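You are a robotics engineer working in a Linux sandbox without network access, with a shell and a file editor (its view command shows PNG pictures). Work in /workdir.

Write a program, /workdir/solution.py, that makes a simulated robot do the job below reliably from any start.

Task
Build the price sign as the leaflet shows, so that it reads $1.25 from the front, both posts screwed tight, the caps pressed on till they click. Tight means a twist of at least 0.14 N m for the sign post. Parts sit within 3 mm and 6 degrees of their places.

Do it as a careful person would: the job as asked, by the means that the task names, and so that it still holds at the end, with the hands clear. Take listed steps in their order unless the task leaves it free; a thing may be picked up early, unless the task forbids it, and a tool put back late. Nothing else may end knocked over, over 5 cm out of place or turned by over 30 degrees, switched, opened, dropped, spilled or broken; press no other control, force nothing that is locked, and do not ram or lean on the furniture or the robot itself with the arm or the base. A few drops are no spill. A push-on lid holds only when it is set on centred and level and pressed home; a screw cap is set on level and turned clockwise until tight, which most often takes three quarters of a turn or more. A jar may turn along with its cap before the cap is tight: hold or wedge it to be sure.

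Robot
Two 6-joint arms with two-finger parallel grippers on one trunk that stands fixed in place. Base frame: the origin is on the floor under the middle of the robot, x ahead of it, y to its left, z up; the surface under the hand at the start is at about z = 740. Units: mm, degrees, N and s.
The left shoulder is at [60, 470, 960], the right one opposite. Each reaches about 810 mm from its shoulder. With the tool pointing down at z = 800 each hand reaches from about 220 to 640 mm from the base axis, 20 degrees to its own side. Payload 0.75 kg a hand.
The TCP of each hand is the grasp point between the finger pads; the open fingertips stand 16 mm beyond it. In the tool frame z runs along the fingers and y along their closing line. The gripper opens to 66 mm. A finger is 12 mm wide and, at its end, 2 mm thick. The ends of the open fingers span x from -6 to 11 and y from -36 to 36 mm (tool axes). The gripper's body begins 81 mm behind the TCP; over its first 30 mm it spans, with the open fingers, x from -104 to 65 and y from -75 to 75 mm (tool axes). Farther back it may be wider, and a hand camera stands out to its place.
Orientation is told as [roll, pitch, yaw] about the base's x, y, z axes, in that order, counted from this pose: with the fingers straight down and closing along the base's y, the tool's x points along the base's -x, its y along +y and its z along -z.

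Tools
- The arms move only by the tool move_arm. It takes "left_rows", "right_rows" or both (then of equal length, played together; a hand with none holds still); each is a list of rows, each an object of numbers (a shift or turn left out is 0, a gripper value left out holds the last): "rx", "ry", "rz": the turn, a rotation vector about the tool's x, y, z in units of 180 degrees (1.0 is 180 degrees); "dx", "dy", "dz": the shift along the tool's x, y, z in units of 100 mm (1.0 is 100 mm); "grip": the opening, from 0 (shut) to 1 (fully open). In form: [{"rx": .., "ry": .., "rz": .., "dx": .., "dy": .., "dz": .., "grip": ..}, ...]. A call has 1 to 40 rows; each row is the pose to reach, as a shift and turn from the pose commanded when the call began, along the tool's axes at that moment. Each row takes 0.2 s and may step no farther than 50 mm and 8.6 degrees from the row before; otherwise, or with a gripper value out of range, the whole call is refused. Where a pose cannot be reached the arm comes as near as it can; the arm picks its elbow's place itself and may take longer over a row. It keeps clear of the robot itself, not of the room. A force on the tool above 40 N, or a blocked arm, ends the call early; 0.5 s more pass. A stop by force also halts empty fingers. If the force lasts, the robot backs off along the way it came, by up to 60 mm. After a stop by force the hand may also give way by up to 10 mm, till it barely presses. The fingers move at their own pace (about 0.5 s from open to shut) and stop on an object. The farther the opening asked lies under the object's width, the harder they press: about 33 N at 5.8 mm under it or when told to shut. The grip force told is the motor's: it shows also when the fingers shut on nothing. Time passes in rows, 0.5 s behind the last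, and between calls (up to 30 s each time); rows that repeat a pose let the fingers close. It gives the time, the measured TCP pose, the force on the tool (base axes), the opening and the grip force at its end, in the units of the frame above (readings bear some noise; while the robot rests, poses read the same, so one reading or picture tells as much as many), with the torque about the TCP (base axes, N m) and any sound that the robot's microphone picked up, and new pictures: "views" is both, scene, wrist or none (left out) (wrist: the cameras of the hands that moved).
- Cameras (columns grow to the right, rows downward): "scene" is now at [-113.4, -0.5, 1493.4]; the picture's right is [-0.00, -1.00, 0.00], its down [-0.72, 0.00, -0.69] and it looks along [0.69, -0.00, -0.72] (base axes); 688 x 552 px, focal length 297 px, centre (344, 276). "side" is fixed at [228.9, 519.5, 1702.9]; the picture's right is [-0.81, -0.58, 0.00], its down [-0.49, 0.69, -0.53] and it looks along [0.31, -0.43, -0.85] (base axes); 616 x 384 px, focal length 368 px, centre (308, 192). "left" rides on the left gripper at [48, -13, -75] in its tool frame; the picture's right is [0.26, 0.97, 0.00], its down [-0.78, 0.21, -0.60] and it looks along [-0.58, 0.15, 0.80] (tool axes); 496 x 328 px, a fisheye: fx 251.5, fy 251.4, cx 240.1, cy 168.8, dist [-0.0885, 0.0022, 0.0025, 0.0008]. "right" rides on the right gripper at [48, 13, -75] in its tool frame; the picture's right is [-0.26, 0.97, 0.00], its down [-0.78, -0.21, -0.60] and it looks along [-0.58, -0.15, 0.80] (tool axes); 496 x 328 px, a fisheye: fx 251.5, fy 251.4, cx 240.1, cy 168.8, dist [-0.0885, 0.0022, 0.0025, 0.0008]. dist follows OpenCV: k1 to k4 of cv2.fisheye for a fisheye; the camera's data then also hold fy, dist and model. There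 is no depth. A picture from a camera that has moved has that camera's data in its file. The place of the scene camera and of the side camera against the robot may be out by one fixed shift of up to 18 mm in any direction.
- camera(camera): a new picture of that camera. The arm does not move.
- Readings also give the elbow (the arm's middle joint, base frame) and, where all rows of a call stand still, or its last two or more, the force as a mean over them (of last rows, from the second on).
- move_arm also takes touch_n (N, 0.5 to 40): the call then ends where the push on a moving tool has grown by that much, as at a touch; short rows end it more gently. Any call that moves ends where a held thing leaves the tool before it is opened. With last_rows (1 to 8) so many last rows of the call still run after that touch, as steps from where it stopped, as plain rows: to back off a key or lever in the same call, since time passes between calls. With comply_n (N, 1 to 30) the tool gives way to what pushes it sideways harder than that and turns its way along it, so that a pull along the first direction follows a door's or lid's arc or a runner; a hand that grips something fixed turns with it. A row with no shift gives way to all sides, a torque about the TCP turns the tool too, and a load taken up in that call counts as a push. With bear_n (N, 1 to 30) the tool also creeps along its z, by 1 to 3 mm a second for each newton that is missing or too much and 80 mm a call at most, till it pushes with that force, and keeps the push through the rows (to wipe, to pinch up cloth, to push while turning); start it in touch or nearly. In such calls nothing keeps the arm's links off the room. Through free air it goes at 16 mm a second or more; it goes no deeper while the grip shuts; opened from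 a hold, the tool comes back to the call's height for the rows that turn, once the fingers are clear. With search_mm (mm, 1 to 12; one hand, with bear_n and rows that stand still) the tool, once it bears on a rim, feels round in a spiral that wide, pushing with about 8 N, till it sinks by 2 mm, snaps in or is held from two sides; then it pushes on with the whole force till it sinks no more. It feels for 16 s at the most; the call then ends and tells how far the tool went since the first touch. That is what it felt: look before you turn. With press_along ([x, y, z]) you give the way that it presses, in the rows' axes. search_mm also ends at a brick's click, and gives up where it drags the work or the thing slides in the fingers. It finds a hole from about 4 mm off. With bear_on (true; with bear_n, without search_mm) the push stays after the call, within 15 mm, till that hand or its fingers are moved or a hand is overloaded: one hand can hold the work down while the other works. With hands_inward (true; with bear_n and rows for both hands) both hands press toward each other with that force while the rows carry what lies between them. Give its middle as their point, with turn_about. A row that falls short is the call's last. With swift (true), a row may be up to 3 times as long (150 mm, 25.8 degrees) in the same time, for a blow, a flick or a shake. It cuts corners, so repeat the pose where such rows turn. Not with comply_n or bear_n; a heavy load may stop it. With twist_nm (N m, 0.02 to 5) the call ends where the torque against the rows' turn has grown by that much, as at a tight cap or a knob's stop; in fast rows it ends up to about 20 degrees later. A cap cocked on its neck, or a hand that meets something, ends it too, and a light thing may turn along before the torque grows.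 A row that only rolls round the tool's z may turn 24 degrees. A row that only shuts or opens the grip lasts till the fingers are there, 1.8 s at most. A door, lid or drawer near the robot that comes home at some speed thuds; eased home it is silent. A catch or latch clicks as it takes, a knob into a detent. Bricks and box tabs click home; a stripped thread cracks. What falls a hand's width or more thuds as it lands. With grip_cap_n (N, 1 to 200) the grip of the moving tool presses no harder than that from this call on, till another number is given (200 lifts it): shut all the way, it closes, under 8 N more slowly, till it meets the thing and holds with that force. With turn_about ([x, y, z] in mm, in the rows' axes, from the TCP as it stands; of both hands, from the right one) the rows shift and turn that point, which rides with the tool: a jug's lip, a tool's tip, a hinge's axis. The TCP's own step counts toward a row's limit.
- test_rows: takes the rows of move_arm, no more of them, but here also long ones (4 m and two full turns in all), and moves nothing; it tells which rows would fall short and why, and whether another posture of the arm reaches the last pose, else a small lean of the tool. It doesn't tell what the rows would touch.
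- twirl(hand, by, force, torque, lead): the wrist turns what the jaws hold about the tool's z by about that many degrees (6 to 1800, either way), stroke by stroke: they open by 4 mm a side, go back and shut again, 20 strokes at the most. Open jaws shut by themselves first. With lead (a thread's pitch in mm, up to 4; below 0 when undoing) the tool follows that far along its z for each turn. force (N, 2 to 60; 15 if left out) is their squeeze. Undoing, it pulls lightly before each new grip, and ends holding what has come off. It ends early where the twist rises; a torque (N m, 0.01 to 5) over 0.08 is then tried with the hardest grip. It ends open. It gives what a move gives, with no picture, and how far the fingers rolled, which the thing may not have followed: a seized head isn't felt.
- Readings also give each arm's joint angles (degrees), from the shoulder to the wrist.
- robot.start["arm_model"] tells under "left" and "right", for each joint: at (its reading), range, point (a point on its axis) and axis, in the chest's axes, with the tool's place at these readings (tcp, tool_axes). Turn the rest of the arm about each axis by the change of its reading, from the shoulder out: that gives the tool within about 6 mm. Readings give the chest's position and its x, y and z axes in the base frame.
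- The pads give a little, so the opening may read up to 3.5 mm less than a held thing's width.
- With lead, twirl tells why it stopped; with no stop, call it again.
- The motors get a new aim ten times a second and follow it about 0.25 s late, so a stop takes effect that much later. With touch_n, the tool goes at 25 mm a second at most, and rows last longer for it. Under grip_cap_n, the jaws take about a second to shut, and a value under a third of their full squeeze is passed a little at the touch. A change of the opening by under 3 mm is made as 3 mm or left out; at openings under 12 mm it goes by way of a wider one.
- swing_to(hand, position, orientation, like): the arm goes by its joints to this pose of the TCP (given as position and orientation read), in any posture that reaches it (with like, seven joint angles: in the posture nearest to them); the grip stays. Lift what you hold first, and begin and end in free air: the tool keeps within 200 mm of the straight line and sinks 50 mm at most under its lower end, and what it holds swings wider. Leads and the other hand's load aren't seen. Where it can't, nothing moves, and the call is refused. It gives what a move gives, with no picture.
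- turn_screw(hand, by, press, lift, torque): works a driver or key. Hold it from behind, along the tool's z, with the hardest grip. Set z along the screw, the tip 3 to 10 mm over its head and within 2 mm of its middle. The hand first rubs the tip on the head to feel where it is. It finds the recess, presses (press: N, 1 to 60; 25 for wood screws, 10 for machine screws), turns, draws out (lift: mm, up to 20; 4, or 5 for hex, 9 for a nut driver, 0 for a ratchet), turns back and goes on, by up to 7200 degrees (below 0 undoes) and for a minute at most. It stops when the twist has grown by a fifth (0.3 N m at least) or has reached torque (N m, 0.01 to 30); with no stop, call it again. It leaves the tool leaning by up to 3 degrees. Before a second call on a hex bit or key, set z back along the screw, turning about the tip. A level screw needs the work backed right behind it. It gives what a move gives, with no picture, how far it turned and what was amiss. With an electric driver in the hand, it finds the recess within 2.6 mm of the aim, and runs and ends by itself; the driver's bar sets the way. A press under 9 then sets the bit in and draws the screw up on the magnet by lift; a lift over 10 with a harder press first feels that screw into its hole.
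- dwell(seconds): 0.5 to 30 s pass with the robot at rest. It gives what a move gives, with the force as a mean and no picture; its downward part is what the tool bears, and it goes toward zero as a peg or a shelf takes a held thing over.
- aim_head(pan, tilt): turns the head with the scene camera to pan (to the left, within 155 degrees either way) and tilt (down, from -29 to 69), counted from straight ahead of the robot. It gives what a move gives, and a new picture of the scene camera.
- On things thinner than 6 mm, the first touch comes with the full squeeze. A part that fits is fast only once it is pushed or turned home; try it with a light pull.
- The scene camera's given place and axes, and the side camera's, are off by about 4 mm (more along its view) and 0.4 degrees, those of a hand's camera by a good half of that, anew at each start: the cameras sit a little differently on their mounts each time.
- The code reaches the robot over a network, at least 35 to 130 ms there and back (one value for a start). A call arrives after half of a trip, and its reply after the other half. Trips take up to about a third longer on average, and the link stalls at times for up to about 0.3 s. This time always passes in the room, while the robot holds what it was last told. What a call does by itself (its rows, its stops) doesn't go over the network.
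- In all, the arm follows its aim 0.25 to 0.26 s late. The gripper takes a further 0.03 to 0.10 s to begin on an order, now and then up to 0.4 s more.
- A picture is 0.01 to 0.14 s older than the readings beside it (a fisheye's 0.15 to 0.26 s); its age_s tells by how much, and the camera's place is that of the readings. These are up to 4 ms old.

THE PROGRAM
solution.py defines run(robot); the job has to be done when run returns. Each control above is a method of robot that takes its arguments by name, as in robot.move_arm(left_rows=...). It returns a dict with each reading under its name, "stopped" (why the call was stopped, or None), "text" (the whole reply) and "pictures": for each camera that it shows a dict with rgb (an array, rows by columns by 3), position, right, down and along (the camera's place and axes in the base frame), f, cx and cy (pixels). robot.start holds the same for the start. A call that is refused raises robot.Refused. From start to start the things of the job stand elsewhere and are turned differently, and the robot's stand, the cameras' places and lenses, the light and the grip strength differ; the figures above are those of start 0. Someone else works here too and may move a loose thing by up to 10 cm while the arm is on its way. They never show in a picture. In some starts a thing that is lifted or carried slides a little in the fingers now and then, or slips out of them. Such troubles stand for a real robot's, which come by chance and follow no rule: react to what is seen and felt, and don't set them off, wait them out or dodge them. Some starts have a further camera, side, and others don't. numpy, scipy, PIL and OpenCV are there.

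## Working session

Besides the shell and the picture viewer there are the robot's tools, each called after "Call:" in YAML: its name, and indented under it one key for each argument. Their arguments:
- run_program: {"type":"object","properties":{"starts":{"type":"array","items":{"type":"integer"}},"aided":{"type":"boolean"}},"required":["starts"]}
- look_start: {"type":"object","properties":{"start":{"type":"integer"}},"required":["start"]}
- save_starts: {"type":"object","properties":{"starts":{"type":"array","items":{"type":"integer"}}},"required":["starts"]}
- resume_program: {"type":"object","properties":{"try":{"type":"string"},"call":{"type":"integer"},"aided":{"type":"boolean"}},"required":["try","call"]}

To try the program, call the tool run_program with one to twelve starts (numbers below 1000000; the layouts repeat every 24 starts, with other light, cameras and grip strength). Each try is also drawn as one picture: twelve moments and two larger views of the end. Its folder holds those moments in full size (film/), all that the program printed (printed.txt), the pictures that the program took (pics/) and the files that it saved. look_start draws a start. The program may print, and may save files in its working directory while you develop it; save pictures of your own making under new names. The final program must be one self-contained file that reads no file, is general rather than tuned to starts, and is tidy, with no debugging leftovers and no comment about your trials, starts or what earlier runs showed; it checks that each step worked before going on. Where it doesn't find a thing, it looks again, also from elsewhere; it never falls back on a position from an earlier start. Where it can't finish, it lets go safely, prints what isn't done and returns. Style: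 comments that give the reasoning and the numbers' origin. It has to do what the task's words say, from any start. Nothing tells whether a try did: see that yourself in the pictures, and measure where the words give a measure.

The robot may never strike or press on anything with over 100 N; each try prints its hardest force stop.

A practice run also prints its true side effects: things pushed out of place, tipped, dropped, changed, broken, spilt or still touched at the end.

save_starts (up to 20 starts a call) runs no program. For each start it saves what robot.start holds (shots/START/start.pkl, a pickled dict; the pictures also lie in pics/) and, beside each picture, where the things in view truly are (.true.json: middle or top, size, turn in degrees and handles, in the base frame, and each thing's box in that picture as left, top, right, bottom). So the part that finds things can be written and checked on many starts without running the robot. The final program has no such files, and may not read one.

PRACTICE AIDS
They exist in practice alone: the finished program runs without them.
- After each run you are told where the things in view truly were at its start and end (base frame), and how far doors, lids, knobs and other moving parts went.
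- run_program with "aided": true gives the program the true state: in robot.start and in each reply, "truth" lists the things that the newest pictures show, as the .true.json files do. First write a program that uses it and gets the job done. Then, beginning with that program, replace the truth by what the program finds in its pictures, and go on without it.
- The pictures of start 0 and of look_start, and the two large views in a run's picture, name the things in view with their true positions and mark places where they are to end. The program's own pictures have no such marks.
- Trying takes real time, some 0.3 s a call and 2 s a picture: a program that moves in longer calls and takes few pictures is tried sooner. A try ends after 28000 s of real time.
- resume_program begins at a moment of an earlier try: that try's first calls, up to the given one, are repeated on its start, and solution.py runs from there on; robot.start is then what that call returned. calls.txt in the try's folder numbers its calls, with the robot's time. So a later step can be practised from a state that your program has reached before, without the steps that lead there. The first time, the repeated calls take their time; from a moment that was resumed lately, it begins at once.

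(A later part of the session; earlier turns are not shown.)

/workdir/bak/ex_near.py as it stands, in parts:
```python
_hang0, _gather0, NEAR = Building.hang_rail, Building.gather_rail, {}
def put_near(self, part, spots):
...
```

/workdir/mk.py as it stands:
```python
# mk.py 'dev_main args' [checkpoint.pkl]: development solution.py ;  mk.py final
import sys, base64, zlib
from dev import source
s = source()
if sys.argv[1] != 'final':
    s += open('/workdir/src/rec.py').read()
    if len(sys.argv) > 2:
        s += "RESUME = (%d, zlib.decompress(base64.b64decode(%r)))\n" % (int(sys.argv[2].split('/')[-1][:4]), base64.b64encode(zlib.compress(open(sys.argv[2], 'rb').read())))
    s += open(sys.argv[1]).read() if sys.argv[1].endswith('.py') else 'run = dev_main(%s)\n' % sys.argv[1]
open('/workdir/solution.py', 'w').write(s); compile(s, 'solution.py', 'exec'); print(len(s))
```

Call:
run_program:
  starts: [261,263,264,265,266,267,268,269,270,271,282,283]
  aided: true

```text
start 261: the program ran to its end; ended at 18 s after 9 calls; force stops 0; side effects: none; picture: runs/042_start261/film.png
truly, at the start (base frame, mm): sign base middle [460.0, 68.0, 755.0], turned -128.0 degrees; tile rail middle [466.0, -277.0, 750.0], turned -94.0 degrees; five tile middle [588.0, -162.0, 780.0], turned -90.0 degrees; dollar tile middle [588.0, -266.0, 780.0], turned -90.0 degrees; point tile middle [588.0, -318.0, 780.0], turned -90.0 degrees; two tile middle [653.0, -188.0, 812.0], turned -90.0 degrees; one tile middle [653.0, -292.0, 812.0], turned -90.0 degrees; grooved rail middle [534.0, -256.0, 751.0], turned -94.0 degrees; red header card middle [660.0, 320.0, 786.0], turned -90.0 degrees; white foot card middle [616.0, 320.0, 767.0], turned -90.0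 degrees; sign post middle [444.0, 263.0, 813.0], turned 87.0 degrees; sign post middle [512.0, 345.0, 813.0], turned 72.0 degrees; post cap middle [336.0, 231.0, 751.0], turned 86.0 degrees; post cap middle [392.0, 514.0, 751.0], turned 115.0 degrees; divider middle [513.0, -635.0, 773.0], turned 0.0 degrees; divider middle [513.0, -595.0, 773.0], turned 0.0 degrees
truly, at the end (base frame, mm): sign base middle [460.0, 68.0, 755.0], turned -128.0 degrees; tile rail middle [466.0, -277.0, 750.0], turned -94.0 degrees; five tile middle [588.0, -162.0, 780.0], turned -90.0 degrees; dollar tile middle [588.0, -266.0, 780.0], turned -90.0 degrees; point tile middle [588.0, -318.0, 780.0], turned -90.0 degrees; two tile middle [653.0, -188.0, 812.0], turned -90.0 degrees; one tile middle [653.0, -292.0, 812.0], turned -90.0 degrees; grooved rail middle [534.0, -256.0, 751.0], turned -94.0 degrees; red header card middle [660.0, 320.0, 786.0], turned -90.0 degrees; white foot card middle [616.0, 320.0, 767.0], turned -90.0 degrees; sign post middle [444.0, 263.0, 813.0], turned 87.0 degrees; sign post middle [512.0, 345.0, 813.0], turned 72.0 degrees; post cap middle [336.0, 231.0, 751.0], turned 86.0 degrees; post cap middle [392.0, 514.0, 751.0], turned 115.0 degrees; divider middle [513.0, -515.0, 773.0], turned 0.0 degrees; divider middle [513.0, -555.0, 773.0], turned 0.0 degrees
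t=18.0 EXC TypeError("'<' not supported between instances of 'float' and 'dict'")

start 263: the program ran to its end; ended at 17 s after 9 calls; force stops 0; side effects: none; picture: runs/042_start263/film.png
truly, at the start (base frame, mm): sign base middle [379.0, 70.0, 755.0], turned -51.0 degrees; tile rail middle [684.0, -351.0, 750.0], turned 7.0 degrees; five tile middle [588.0, -112.0, 780.0], turned -90.0 degrees; dollar tile middle [588.0, -216.0, 780.0], turned -90.0 degrees; point tile middle [588.0, -268.0, 780.0], turned -90.0 degrees; two tile middle [653.0, -138.0, 812.0], turned -90.0 degrees; one tile middle [653.0, -242.0, 812.0], turned -90.0 degrees; grooved rail middle [539.0, -145.0, 751.0], turned 85.0 degrees; red header card middle [660.0, 370.0, 786.0], turned -90.0 degrees; white foot card middle [616.0, 370.0, 767.0], turned -90.0 degrees; sign post middle [483.0, 288.0, 813.0], turned 113.0 degrees; sign post middle [353.0, 301.0, 813.0], turned 59.0 degrees; post cap middle [449.0, 452.0, 751.0], turned 33.0 degrees; post cap middle [577.0, 503.0, 751.0], turned -69.0 degrees; divider middle [513.0, -585.0, 773.0], turned 0.0 degrees; divider middle [513.0, -545.0, 773.0], turned 0.0 degrees
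truly, at the end (base frame, mm): sign base middle [379.0, 70.0, 755.0], turned -51.0 degrees; tile rail middle [684.0, -351.0, 750.0], turned 7.0 degrees; five tile middle [588.0, -112.0, 780.0], turned -90.0 degrees; dollar tile middle [588.0, -216.0, 780.0], turned -90.0 degrees; point tile middle [588.0, -268.0, 780.0], turned -90.0 degrees; two tile middle [653.0, -138.0, 812.0], turned -90.0 degrees; one tile middle [653.0, -242.0, 812.0], turned -90.0 degrees; grooved rail middle [539.0, -145.0, 751.0], turned 85.0 degrees; red header card middle [660.0, 370.0, 786.0], turned -90.0 degrees; white foot card middle [616.0, 370.0, 767.0], turned -90.0 degrees; sign post middle [483.0, 288.0, 813.0], turned 113.0 degrees; sign post middle [353.0, 301.0, 813.0], turned 59.0 degrees; post cap middle [449.0, 452.0, 751.0], turned 33.0 degrees; post cap middle [577.0, 503.0, 751.0], turned -69.0 degrees; divider middle [513.0, -465.0, 773.0], turned 0.0 degrees; divider middle [513.0, -505.0, 773.0], turned 0.0 degrees
t=16.9 EXC TypeError("'<' not supported between instances of 'float' and 'dict'")

start 264: the program ran to its end; ended at 18 s after 9 calls; force stops 0; side effects: none; picture: runs/042_start264/film.png
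truly, at the start (base frame, mm): sign base middle [586.0, 107.0, 755.0], turned -66.0 degrees; tile rail middle [343.0, 66.0, 750.0], turned 88.0 degrees; five tile middle [588.0, -112.0, 780.0], turned -90.0 degrees; dollar tile middle [588.0, -216.0, 780.0], turned -90.0 degrees; point tile middle [588.0, -268.0, 780.0], turned -90.0 degrees; two tile middle [653.0, -138.0, 812.0], turned -90.0 degrees; one tile middle [653.0, -242.0, 812.0], turned -90.0 degrees; grooved rail middle [499.0, -236.0, 751.0], turned -95.0 degrees; red header card middle [660.0, 370.0, 786.0], turned -90.0 degrees; white foot card middle [616.0, 370.0, 767.0], turned -90.0 degrees; sign post middle [408.0, 303.0, 813.0], turned 87.0 degrees; sign post middle [424.0, 236.0, 813.0], turned 82.0 degrees; post cap middle [432.0, 460.0, 751.0], turned 56.0 degrees; post cap middle [532.0, 443.0, 751.0], turned -45.0 degrees; three tile middle [588.0, -164.0, 780.0], turned -90.0 degrees
truly, at the end (base frame, mm): sign base middle [586.0, 107.0, 755.0], turned -66.0 degrees; tile rail middle [343.0, 66.0, 750.0], turned 88.0 degrees; five tile middle [588.0, -112.0, 780.0], turned -90.0 degrees; dollar tile middle [588.0, -216.0, 780.0], turned -90.0 degrees; point tile middle [588.0, -268.0, 780.0], turned -90.0 degrees; two tile middle [653.0, -138.0, 812.0], turned -90.0 degrees; one tile middle [653.0, -242.0, 812.0], turned -90.0 degrees; grooved rail middle [499.0, -236.0, 751.0], turned -95.0 degrees; red header card middle [660.0, 370.0, 786.0], turned -90.0 degrees; white foot card middle [616.0, 370.0, 767.0], turned -90.0 degrees; sign post middle [408.0, 303.0, 813.0], turned 87.0 degrees; sign post middle [424.0, 236.0, 813.0], turned 82.0 degrees; post cap middle [432.0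, 460.0, 751.0], turned 56.0 degrees; post cap middle [532.0, 443.0, 751.0], turned -45.0 degrees; divider middle [513.0, -465.0, 773.0], turned 0.0 degrees; divider middle [513.0, -505.0, 773.0], turned 0.0 degrees
t=17.5 EXC TypeError("'<' not supported between instances of 'float' and 'dict'")

start 265: the program ran to its end; ended at 16 s after 9 calls; force stops 0; side effects: none; picture: runs/042_start265/film.png
truly, at the start (base frame, mm): sign base middle [616.0, 59.0, 755.0], turned -105.0 degrees; tile rail middle [317.0, -144.0, 750.0], turned 94.0 degrees; five tile middle [588.0, -162.0, 780.0], turned -90.0 degrees; dollar tile middle [588.0, -266.0, 780.0], turned -90.0 degrees; point tile middle [588.0, -318.0, 780.0], turned -90.0 degrees; two tile middle [653.0, -188.0, 812.0], turned -90.0 degrees; one tile middle [653.0, -292.0, 812.0], turned -90.0 degrees; grooved rail middle [432.0, -286.0, 751.0], turned -101.0 degrees; red header card middle [660.0, 320.0, 786.0], turned -90.0 degrees; white foot card middle [616.0, 320.0, 767.0], turned -90.0 degrees; sign post middle [493.0, 161.0, 813.0], turned 108.0 degrees; sign post middle [374.0, 307.0, 813.0], turned 69.0 degrees; post cap middle [406.0, 364.0, 751.0], turned 60.0 degrees; post cap middle [468.0, 394.0, 751.0], turned 18.0 degrees; divider middle [513.0, -635.0, 773.0], turned 0.0 degrees; slotted shelf base middle [565.0, -810.0, 748.0], turned -90.0 degrees
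truly, at the end (base frame, mm): sign base middle [616.0, 59.0, 755.0], turned -105.0 degrees; tile rail middle [317.0, -144.0, 750.0], turned 94.0 degrees; five tile middle [588.0, -162.0, 780.0], turned -90.0 degrees; dollar tile middle [588.0, -266.0, 780.0], turned -90.0 degrees; point tile middle [588.0, -318.0, 780.0], turned -90.0 degrees; two tile middle [653.0, -188.0, 812.0], turned -90.0 degrees; one tile middle [653.0, -292.0, 812.0], turned -90.0 degrees; grooved rail middle [432.0, -286.0, 751.0], turned -101.0 degrees; red header card middle [660.0, 320.0, 786.0], turned -90.0 degrees; white foot card middle [616.0, 320.0, 767.0], turned -90.0 degrees; sign post middle [493.0, 161.0, 813.0], turned 108.0 degrees; sign post middle [374.0, 307.0, 813.0], turned 69.0 degrees; post cap middle [406.0, 364.0, 751.0], turned 60.0 degrees; post cap middle [468.0, 394.0, 751.0], turned 18.0 degrees; divider middle [513.0, -515.0, 773.0], turned 0.0 degrees; divider middle [513.0, -555.0, 773.0], turned 0.0 degrees
t=16.3 EXC TypeError("'<' not supported between instances of 'float' and 'dict'")

start 266: the program ran to its end; ended at 17 s after 9 calls; force stops 0; side effects: none; picture: runs/042_start266/film.png
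truly, at the start (base frame, mm): sign base middle [494.0, 33.0, 755.0], turned 108.0 degrees; tile rail middle [512.0, -294.0, 750.0], turned 79.0 degrees; five tile middle [588.0, -162.0, 780.0], turned -90.0 degrees; dollar tile middle [588.0, -266.0, 780.0], turned -90.0 degrees; point tile middle [588.0, -318.0, 780.0], turned -90.0 degrees; two tile middle [653.0, -188.0, 812.0], turned -90.0 degrees; one tile middle [653.0, -292.0, 812.0], turned -90.0 degrees; grooved rail middle [320.0, -207.0, 751.0], turned -64.0 degrees; red header card middle [660.0, 320.0, 786.0], turned -90.0 degrees; white foot card middle [616.0, 320.0, 767.0], turned -90.0 degrees; sign post middle [379.0, 220.0, 813.0], turned 115.0 degrees; sign post middle [520.0, 215.0, 813.0], turned 78.0 degrees; post cap middle [509.0, 312.0, 751.0], turned -102.0 degrees; post cap middle [499.0, 412.0, 751.0], turned 70.0 degrees; divider middle [513.0, -635.0, 773.0], turned 0.0 degrees; divider middle [513.0, -595.0, 773.0], turned 0.0 degrees
truly, at the end (base frame, mm): sign base middle [494.0, 33.0, 755.0], turned 108.0 degrees; tile rail middle [512.0, -294.0, 750.0], turned 79.0 degrees; five tile middle [588.0, -162.0, 780.0], turned -90.0 degrees; dollar tile middle [588.0, -266.0, 780.0], turned -90.0 degrees; point tile middle [588.0, -318.0, 780.0], turned -90.0 degrees; two tile middle [653.0, -188.0, 812.0], turned -90.0 degrees; one tile middle [653.0, -292.0, 812.0], turned -90.0 degrees; grooved rail middle [320.0, -207.0, 751.0], turned -64.0 degrees; red header card middle [660.0, 320.0, 786.0], turned -90.0 degrees; white foot card middle [616.0, 320.0, 767.0], turned -90.0 degrees; sign post middle [379.0, 220.0, 813.0], turned 115.0 degrees; sign post middle [520.0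, 215.0, 813.0], turned 78.0 degrees; post cap middle [509.0, 312.0, 751.0], turned -102.0 degrees; post cap middle [499.0, 412.0, 751.0], turned 70.0 degrees; divider middle [513.0, -515.0, 773.0], turned 0.0 degrees; divider middle [513.0, -555.0, 773.0], turned 0.0 degrees
t=17.0 EXC TypeError("'<' not supported between instances of 'float' and 'dict'")

start 267: the program ran to its end; ended at 17 s after 9 calls; force stops 0; side effects: none; picture: runs/042_start267/film.png
truly, at the start (base frame, mm): sign base middle [571.0, 64.0, 755.0], turned 73.0 degrees; tile rail middle [338.0, -89.0, 750.0], turned 103.0 degrees; five tile middle [588.0, -162.0, 780.0], turned -90.0 degrees; dollar tile middle [588.0, -266.0, 780.0], turned -90.0 degrees; point tile middle [588.0, -318.0, 780.0], turned -90.0 degrees; two tile middle [653.0, -188.0, 812.0], turned -90.0 degrees; one tile middle [653.0, -292.0, 812.0], turned -90.0 degrees; grooved rail middle [435.0, -165.0, 751.0], turned -88.0 degrees; red header card middle [660.0, 320.0, 786.0], turned -90.0 degrees; white foot card middle [616.0, 320.0, 767.0], turned -90.0 degrees; sign post middle [580.0, 288.0, 813.0], turned 58.0 degrees; sign post middle [577.0, 350.0, 813.0], turned 68.0 degrees; post cap middle [466.0, 349.0, 751.0], turned -140.0 degrees; post cap middle [542.0, 495.0, 751.0], turned 93.0 degrees; three tile middle [588.0, -214.0, 780.0], turned -90.0 degrees
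truly, at the end (base frame, mm): sign base middle [571.0, 64.0, 755.0], turned 73.0 degrees; tile rail middle [338.0, -89.0, 750.0], turned 103.0 degrees; five tile middle [588.0, -162.0, 780.0], turned -90.0 degrees; dollar tile middle [588.0, -266.0, 780.0], turned -90.0 degrees; point tile middle [588.0, -318.0, 780.0], turned -90.0 degrees; two tile middle [653.0, -188.0, 812.0], turned -90.0 degrees; one tile middle [653.0, -292.0, 812.0], turned -90.0 degrees; grooved rail middle [435.0, -165.0, 751.0], turned -88.0 degrees; red header card middle [660.0, 320.0, 786.0], turned -90.0 degrees; white foot card middle [616.0, 320.0, 767.0], turned -90.0 degrees; sign post middle [580.0, 288.0, 813.0], turned 58.0 degrees; sign post middle [577.0, 350.0, 813.0], turned 68.0 degrees; post cap middle [466.0, 349.0, 751.0], turned -140.0 degrees; post cap middle [542.0, 495.0, 751.0], turned 93.0 degrees; divider middle [513.0, -515.0, 773.0], turned 0.0 degrees; divider middle [513.0, -555.0, 773.0], turned 0.0 degrees
t=17.0 EXC TypeError("'<' not supported between instances of 'float' and 'dict'")

start 268: the program ran to its end; ended at 18 s after 9 calls; force stops 0; side effects: none; picture: runs/042_start268/film.png
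truly, at the start (base frame, mm): sign base middle [579.0, 113.0, 755.0], turned -13.0 degrees; tile rail middle [381.0, 118.0, 750.0], turned 97.0 degrees; five tile middle [588.0, -162.0, 780.0], turned -90.0 degrees; dollar tile middle [588.0, -266.0, 780.0], turned -90.0 degrees; point tile middle [588.0, -318.0, 780.0], turned -90.0 degrees; two tile middle [653.0, -188.0, 812.0], turned -90.0 degrees; one tile middle [653.0, -292.0, 812.0], turned -90.0 degrees; grooved rail middle [367.0, -316.0, 751.0], turned -122.0 degrees; red header card middle [660.0, 320.0, 786.0], turned -90.0 degrees; white foot card middle [616.0, 320.0, 767.0], turned -90.0 degrees; sign post middle [521.0, 245.0, 813.0], turned 110.0 degrees; sign post middle [468.0, 251.0, 813.0], turned 111.0 degrees; post cap middle [526.0, 291.0, 751.0], turned 115.0 degrees; post cap middle [519.0, 351.0, 751.0], turned 98.0 degrees; divider middle [513.0, -635.0, 773.0], turned 0.0 degrees; divider middle [513.0, -595.0, 773.0], turned 0.0 degrees
truly, at the end (base frame, mm): sign base middle [579.0, 113.0, 755.0], turned -13.0 degrees; tile rail middle [381.0, 118.0, 750.0], turned 97.0 degrees; five tile middle [588.0, -162.0, 780.0], turned -90.0 degrees; dollar tile middle [588.0, -266.0, 780.0], turned -90.0 degrees; point tile middle [588.0, -318.0, 780.0], turned -90.0 degrees; two tile middle [653.0, -188.0, 812.0], turned -90.0 degrees; one tile middle [653.0, -292.0, 812.0], turned -90.0 degrees; grooved rail middle [367.0, -316.0, 751.0], turned -122.0 degrees; red header card middle [660.0, 320.0, 786.0], turned -90.0 degrees; white foot card middle [616.0, 320.0, 767.0], turned -90.0 degrees; sign post middle [521.0, 245.0, 813.0], turned 110.0 degrees; sign post middle [468.0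, 251.0, 813.0], turned 111.0 degrees; post cap middle [526.0, 291.0, 751.0], turned 115.0 degrees; post cap middle [519.0, 351.0, 751.0], turned 98.0 degrees; divider middle [513.0, -515.0, 773.0], turned 0.0 degrees; divider middle [513.0, -555.0, 773.0], turned 0.0 degrees
t=17.9 EXC TypeError("'<' not supported between instances of 'float' and 'dict'")

start 269: the program ran to its end; ended at 18 s after 9 calls; force stops 0; side effects: none; picture: runs/042_start269/film.png
truly, at the start (base frame, mm): sign base middle [355.0, 120.0, 755.0], turned 75.0 degrees; tile rail middle [473.0, -226.0, 750.0], turned -96.0 degrees; five tile middle [588.0, -162.0, 780.0], turned -90.0 degrees; dollar tile middle [588.0, -266.0, 780.0], turned -90.0 degrees; point tile middle [588.0, -318.0, 780.0], turned -90.0 degrees; two tile middle [653.0, -188.0, 812.0], turned -90.0 degrees; one tile middle [653.0, -292.0, 812.0], turned -90.0 degrees; grooved rail middle [355.0, -161.0, 751.0], turned -58.0 degrees; red header card middle [660.0, 320.0, 786.0], turned -90.0 degrees; white foot card middle [616.0, 320.0, 767.0], turned -90.0 degrees; sign post middle [508.0, 223.0, 813.0], turned 93.0 degrees; sign post middle [382.0, 321.0, 813.0], turned 122.0 degrees; post cap middle [449.0, 378.0, 751.0], turned -173.0 degrees; post cap middle [558.0, 441.0, 751.0], turned 121.0 degrees; three tile middle [588.0, -214.0, 780.0], turned -90.0 degrees; seven tile middle [653.0, -240.0, 812.0], turned -90.0 degrees
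truly, at the end (base frame, mm): sign base middle [355.0, 120.0, 755.0], turned 75.0 degrees; tile rail middle [473.0, -226.0, 750.0], turned -96.0 degrees; five tile middle [588.0, -162.0, 780.0], turned -90.0 degrees; dollar tile middle [588.0, -266.0, 780.0], turned -90.0 degrees; point tile middle [588.0, -318.0, 780.0], turned -90.0 degrees; two tile middle [653.0, -188.0, 812.0], turned -90.0 degrees; one tile middle [653.0, -292.0, 812.0], turned -90.0 degrees; grooved rail middle [355.0, -161.0, 751.0], turned -58.0 degrees; red header card middle [660.0, 320.0, 786.0], turned -90.0 degrees; white foot card middle [616.0, 320.0, 767.0], turned -90.0 degrees; sign post middle [508.0, 223.0, 813.0], turned 93.0 degrees; sign post middle [382.0, 321.0, 813.0], turned 122.0 degrees; post cap middle [449.0, 378.0, 751.0], turned -173.0 degrees; post cap middle [558.0, 441.0, 751.0], turned 121.0 degrees; divider middle [513.0, -515.0, 773.0], turned 0.0 degrees; divider middle [513.0, -555.0, 773.0], turned 0.0 degrees
t=17.6 EXC TypeError("'<' not supported between instances of 'float' and 'dict'")

start 270: the program ran to its end; ended at 16 s after 9 calls; force stops 0; side effects: none; picture: runs/042_start270/film.png
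truly, at the start (base frame, mm): sign base middle [402.0, 177.0, 755.0], turned -27.0 degrees; tile rail middle [374.0, -11.0, 750.0], turned -9.0 degrees; five tile middle [588.0, -62.0, 780.0], turned -90.0 degrees; dollar tile middle [588.0, -166.0, 780.0], turned -90.0 degrees; point tile middle [588.0, -218.0, 780.0], turned -90.0 degrees; two tile middle [653.0, -88.0, 812.0], turned -90.0 degrees; one tile middle [653.0, -192.0, 812.0], turned -90.0 degrees; grooved rail middle [636.0, 136.0, 751.0], turned -88.0 degrees; red header card middle [660.0, 420.0, 786.0], turned -90.0 degrees; white foot card middle [616.0, 420.0, 767.0], turned -90.0 degrees; sign post middle [558.0, 341.0, 813.0], turned 103.0 degrees; sign post middle [460.0, 410.0, 813.0], turned 124.0 degrees; post cap middle [360.0, 371.0, 751.0], turned 77.0 degrees; post cap middle [482.0, 539.0, 751.0], turned 49.0 degrees; divider middle [513.0, -535.0, 773.0], turned 0.0 degrees; divider middle [513.0, -495.0, 773.0], turned 0.0 degrees
truly, at the end (base frame, mm): sign base middle [402.0, 177.0, 755.0], turned -27.0 degrees; tile rail middle [374.0, -11.0, 750.0], turned -9.0 degrees; five tile middle [588.0, -62.0, 780.0], turned -90.0 degrees; dollar tile middle [588.0, -166.0, 780.0], turned -90.0 degrees; point tile middle [588.0, -218.0, 780.0], turned -90.0 degrees; two tile middle [653.0, -88.0, 812.0], turned -90.0 degrees; one tile middle [653.0, -192.0, 812.0], turned -90.0 degrees; grooved rail middle [636.0, 136.0, 751.0], turned -88.0 degrees; red header card middle [660.0, 420.0, 786.0], turned -90.0 degrees; white foot card middle [616.0, 420.0, 767.0], turned -90.0 degrees; sign post middle [558.0, 341.0, 813.0], turned 103.0 degrees; sign post middle [460.0, 410.0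, 813.0], turned 124.0 degrees; post cap middle [360.0, 371.0, 751.0], turned 77.0 degrees; post cap middle [482.0, 539.0, 751.0], turned 49.0 degrees; divider middle [513.0, -415.0, 773.0], turned 0.0 degrees; divider middle [513.0, -455.0, 773.0], turned 0.0 degrees
t=16.1 EXC TypeError("'<' not supported between instances of 'float' and 'dict'")

start 271: the program ran to its end; ended at 18 s after 9 calls; force stops 0; side effects: none; picture: runs/042_start271/film.png
truly, at the start (base frame, mm): sign base middle [482.0, 86.0, 755.0], turned 41.0 degrees; tile rail middle [495.0, -221.0, 750.0], turned -73.0 degrees; five tile middle [588.0, -162.0, 780.0], turned -90.0 degrees; dollar tile middle [588.0, -266.0, 780.0], turned -90.0 degrees; point tile middle [588.0, -318.0, 780.0], turned -90.0 degrees; two tile middle [653.0, -188.0, 812.0], turned -90.0 degrees; one tile middle [653.0, -292.0, 812.0], turned -90.0 degrees; grooved rail middle [352.0, -173.0, 751.0], turned 110.0 degrees; red header card middle [660.0, 320.0, 786.0], turned -90.0 degrees; white foot card middle [616.0, 320.0, 767.0], turned -90.0 degrees; sign post middle [555.0, 256.0, 813.0], turned 82.0 degrees; sign post middle [491.0, 286.0, 813.0], turned 61.0 degrees; post cap middle [552.0, 401.0, 751.0], turned -69.0 degrees; post cap middle [530.0, 462.0, 751.0], turned 153.0 degrees; three tile middle [588.0, -214.0, 780.0], turned -90.0 degrees
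truly, at the end (base frame, mm): sign base middle [482.0, 86.0, 755.0], turned 41.0 degrees; tile rail middle [495.0, -221.0, 750.0], turned -73.0 degrees; five tile middle [588.0, -162.0, 780.0], turned -90.0 degrees; dollar tile middle [588.0, -266.0, 780.0], turned -90.0 degrees; point tile middle [588.0, -318.0, 780.0], turned -90.0 degrees; two tile middle [653.0, -188.0, 812.0], turned -90.0 degrees; one tile middle [653.0, -292.0, 812.0], turned -90.0 degrees; grooved rail middle [352.0, -173.0, 751.0], turned 110.0 degrees; red header card middle [660.0, 320.0, 786.0], turned -90.0 degrees; white foot card middle [616.0, 320.0, 767.0], turned -90.0 degrees; sign post middle [555.0, 256.0, 813.0], turned 82.0 degrees; sign post middle [491.0, 286.0, 813.0], turned 61.0 degrees; post cap middle [552.0, 401.0, 751.0], turned -69.0 degrees; post cap middle [530.0, 462.0, 751.0], turned 153.0 degrees; divider middle [513.0, -515.0, 773.0], turned 0.0 degrees; divider middle [513.0, -555.0, 773.0], turned 0.0 degrees
t=18.1 EXC TypeError("'<' not supported between instances of 'float' and 'dict'")

start 282: the program ran to its end; ended at 18 s after 9 calls; force stops 0; side effects: none; picture: runs/042_start282/film.png
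truly, at the start (base frame, mm): sign base middle [592.0, 65.0, 755.0], turned 113.0 degrees; tile rail middle [485.0, -279.0, 750.0], turned -76.0 degrees; five tile middle [588.0, -162.0, 780.0], turned -90.0 degrees; dollar tile middle [588.0, -266.0, 780.0], turned -90.0 degrees; point tile middle [588.0, -318.0, 780.0], turned -90.0 degrees; two tile middle [653.0, -188.0, 812.0], turned -90.0 degrees; one tile middle [653.0, -292.0, 812.0], turned -90.0 degrees; grooved rail middle [346.0, -134.0, 751.0], turned -106.0 degrees; red header card middle [660.0, 320.0, 786.0], turned -90.0 degrees; white foot card middle [616.0, 320.0, 767.0], turned -90.0 degrees; sign post middle [404.0, 183.0, 813.0], turned 123.0 degrees; sign post middle [417.0, 272.0, 813.0], turned 119.0 degrees; post cap middle [451.0, 353.0, 751.0], turned 106.0 degrees; post cap middle [394.0, 483.0, 751.0], turned -130.0 degrees; divider middle [513.0, -635.0, 773.0], turned 0.0 degrees; slotted shelf base middle [565.0, -810.0, 748.0], turned -90.0 degrees
truly, at the end (base frame, mm): sign base middle [592.0, 65.0, 755.0], turned 113.0 degrees; tile rail middle [485.0, -279.0, 750.0], turned -76.0 degrees; five tile middle [588.0, -162.0, 780.0], turned -90.0 degrees; dollar tile middle [588.0, -266.0, 780.0], turned -90.0 degrees; point tile middle [588.0, -318.0, 780.0], turned -90.0 degrees; two tile middle [653.0, -188.0, 812.0], turned -90.0 degrees; one tile middle [653.0, -292.0, 812.0], turned -90.0 degrees; grooved rail middle [346.0, -134.0, 751.0], turned -106.0 degrees; red header card middle [660.0, 320.0, 786.0], turned -90.0 degrees; white foot card middle [616.0, 320.0, 767.0], turned -90.0 degrees; sign post middle [404.0, 183.0, 813.0], turned 123.0 degrees; sign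 post middle [417.0, 272.0, 813.0], turned 119.0 degrees; post cap middle [451.0, 353.0, 751.0], turned 106.0 degrees; post cap middle [394.0, 483.0, 751.0], turned -130.0 degrees; divider middle [513.0, -515.0, 773.0], turned 0.0 degrees; divider middle [513.0, -555.0, 773.0], turned 0.0 degrees
t=17.5 EXC TypeError("'<' not supported between instances of 'float' and 'dict'")

start 283: the program ran to its end; ended at 16 s after 9 calls; force stops 0; side effects: none; picture: runs/042_start283/film.png
truly, at the start (base frame, mm): sign base middle [423.0, 99.0, 755.0], turned 164.0 degrees; tile rail middle [585.0, -61.0, 750.0], turned -8.0 degrees; five tile middle [588.0, -162.0, 780.0], turned -90.0 degrees; dollar tile middle [588.0, -266.0, 780.0], turned -90.0 degrees; point tile middle [588.0, -318.0, 780.0], turned -90.0 degrees; two tile middle [653.0, -188.0, 812.0], turned -90.0 degrees; one tile middle [653.0, -292.0, 812.0], turned -90.0 degrees; grooved rail middle [408.0, -171.0, 751.0], turned -91.0 degrees; red header card middle [660.0, 320.0, 786.0], turned -90.0 degrees; white foot card middle [616.0, 320.0, 767.0], turned -90.0 degrees; sign post middle [389.0, 253.0, 813.0], turned 80.0 degrees; sign post middle [380.0, 313.0, 813.0], turned 114.0 degrees; post cap middle [575.0, 319.0, 751.0], turned 66.0 degrees; post cap middle [600.0, 494.0, 751.0], turned 10.0 degrees; divider middle [513.0, -635.0, 773.0], turned 0.0 degrees; divider middle [513.0, -595.0, 773.0], turned 0.0 degrees
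truly, at the end (base frame, mm): sign base middle [423.0, 99.0, 755.0], turned 164.0 degrees; tile rail middle [585.0, -61.0, 750.0], turned -8.0 degrees; five tile middle [588.0, -162.0, 780.0], turned -90.0 degrees; dollar tile middle [588.0, -266.0, 780.0], turned -90.0 degrees; point tile middle [588.0, -318.0, 780.0], turned -90.0 degrees; two tile middle [653.0, -188.0, 812.0], turned -90.0 degrees; one tile middle [653.0, -292.0, 812.0], turned -90.0 degrees; grooved rail middle [408.0, -171.0, 751.0], turned -91.0 degrees; red header card middle [660.0, 320.0, 786.0], turned -90.0 degrees; white foot card middle [616.0, 320.0, 767.0], turned -90.0 degrees; sign post middle [389.0, 253.0, 813.0], turned 80.0 degrees; sign post middle [380.0, 313.0, 813.0], turned 114.0 degrees; post cap middle [575.0, 319.0, 751.0], turned 66.0 degrees; post cap middle [600.0, 494.0, 751.0], turned 10.0 degrees; divider middle [513.0, -515.0, 773.0], turned 0.0 degrees; divider middle [513.0, -555.0, 773.0], turned 0.0 degrees
t=16.2 EXC TypeError("'<' not supported between instances of 'float' and 'dict'")
```

```bash
cd /workdir && cp bak/final040.py solution.py && for d in runs/042_*; do echo "== $d"; grep '^!!\|^FAILED\|^NEAR done\|^NEAR none\|>take.* cap \|>take.* grooved\|Traceback' $d/log.txt | cut -c1-150; done
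```

```text
== runs/042_start261
Traceback (most recent call last):
== runs/042_start263
Traceback (most recent call last):
== runs/042_start264
Traceback (most recent call last):
== runs/042_start265
Traceback (most recent call last):
== runs/042_start266
Traceback (most recent call last):
== runs/042_start267
Traceback (most recent call last):
== runs/042_start268
Traceback (most recent call last):
== runs/042_start269
Traceback (most recent call last):
== runs/042_start270
Traceback (most recent call last):
== runs/042_start271
Traceback (most recent call last):
== runs/042_start282
Traceback (most recent call last):
== runs/042_start283
Traceback (most recent call last):
```

```bash
cd /workdir && grep -A30 Traceback runs/042_start261/log.txt | tail -5; grep -n '\bNEAR\b' src/*.py | head -3; sed -i 's/NEAR\.\(setdefault\|get\)/HOOK.\1/g; s/NEAR\[/HOOK[/g; s/_gather0, NEAR =/_gather0, HOOK =/' bak/ex_near.py; grep -n 'NEAR' bak/ex_near.py | grep -v "log('NEAR"; grep -n '\bHOOK\b\|put_near\|near_rng\|_hang0\|_gather0' src/*.py | head; rm -rf runs/042_*/dbg; python mk.py bak/ex_near.py
```

```text
  File "solution.py", line 1257, in study
    near = [body for body in self.bodies if not body.missing and length((back @ body.pose)[:3, 3]) < NEAR]
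                                                                 ^^^^^^^^^^^^^^^^^^^^^^^^^^^^^^^^^^^^^^^^
TypeError: '<' not supported between instances of 'float' and 'dict'

src/h_room.py:149:        near = [body for body in self.bodies if not body.missing and length((back @ body.pose)[:3, 3]) < NEAR]
src/h_room.py:191:NEAR = 480.0  # farther things are too small in a picture to be measured
167116
```

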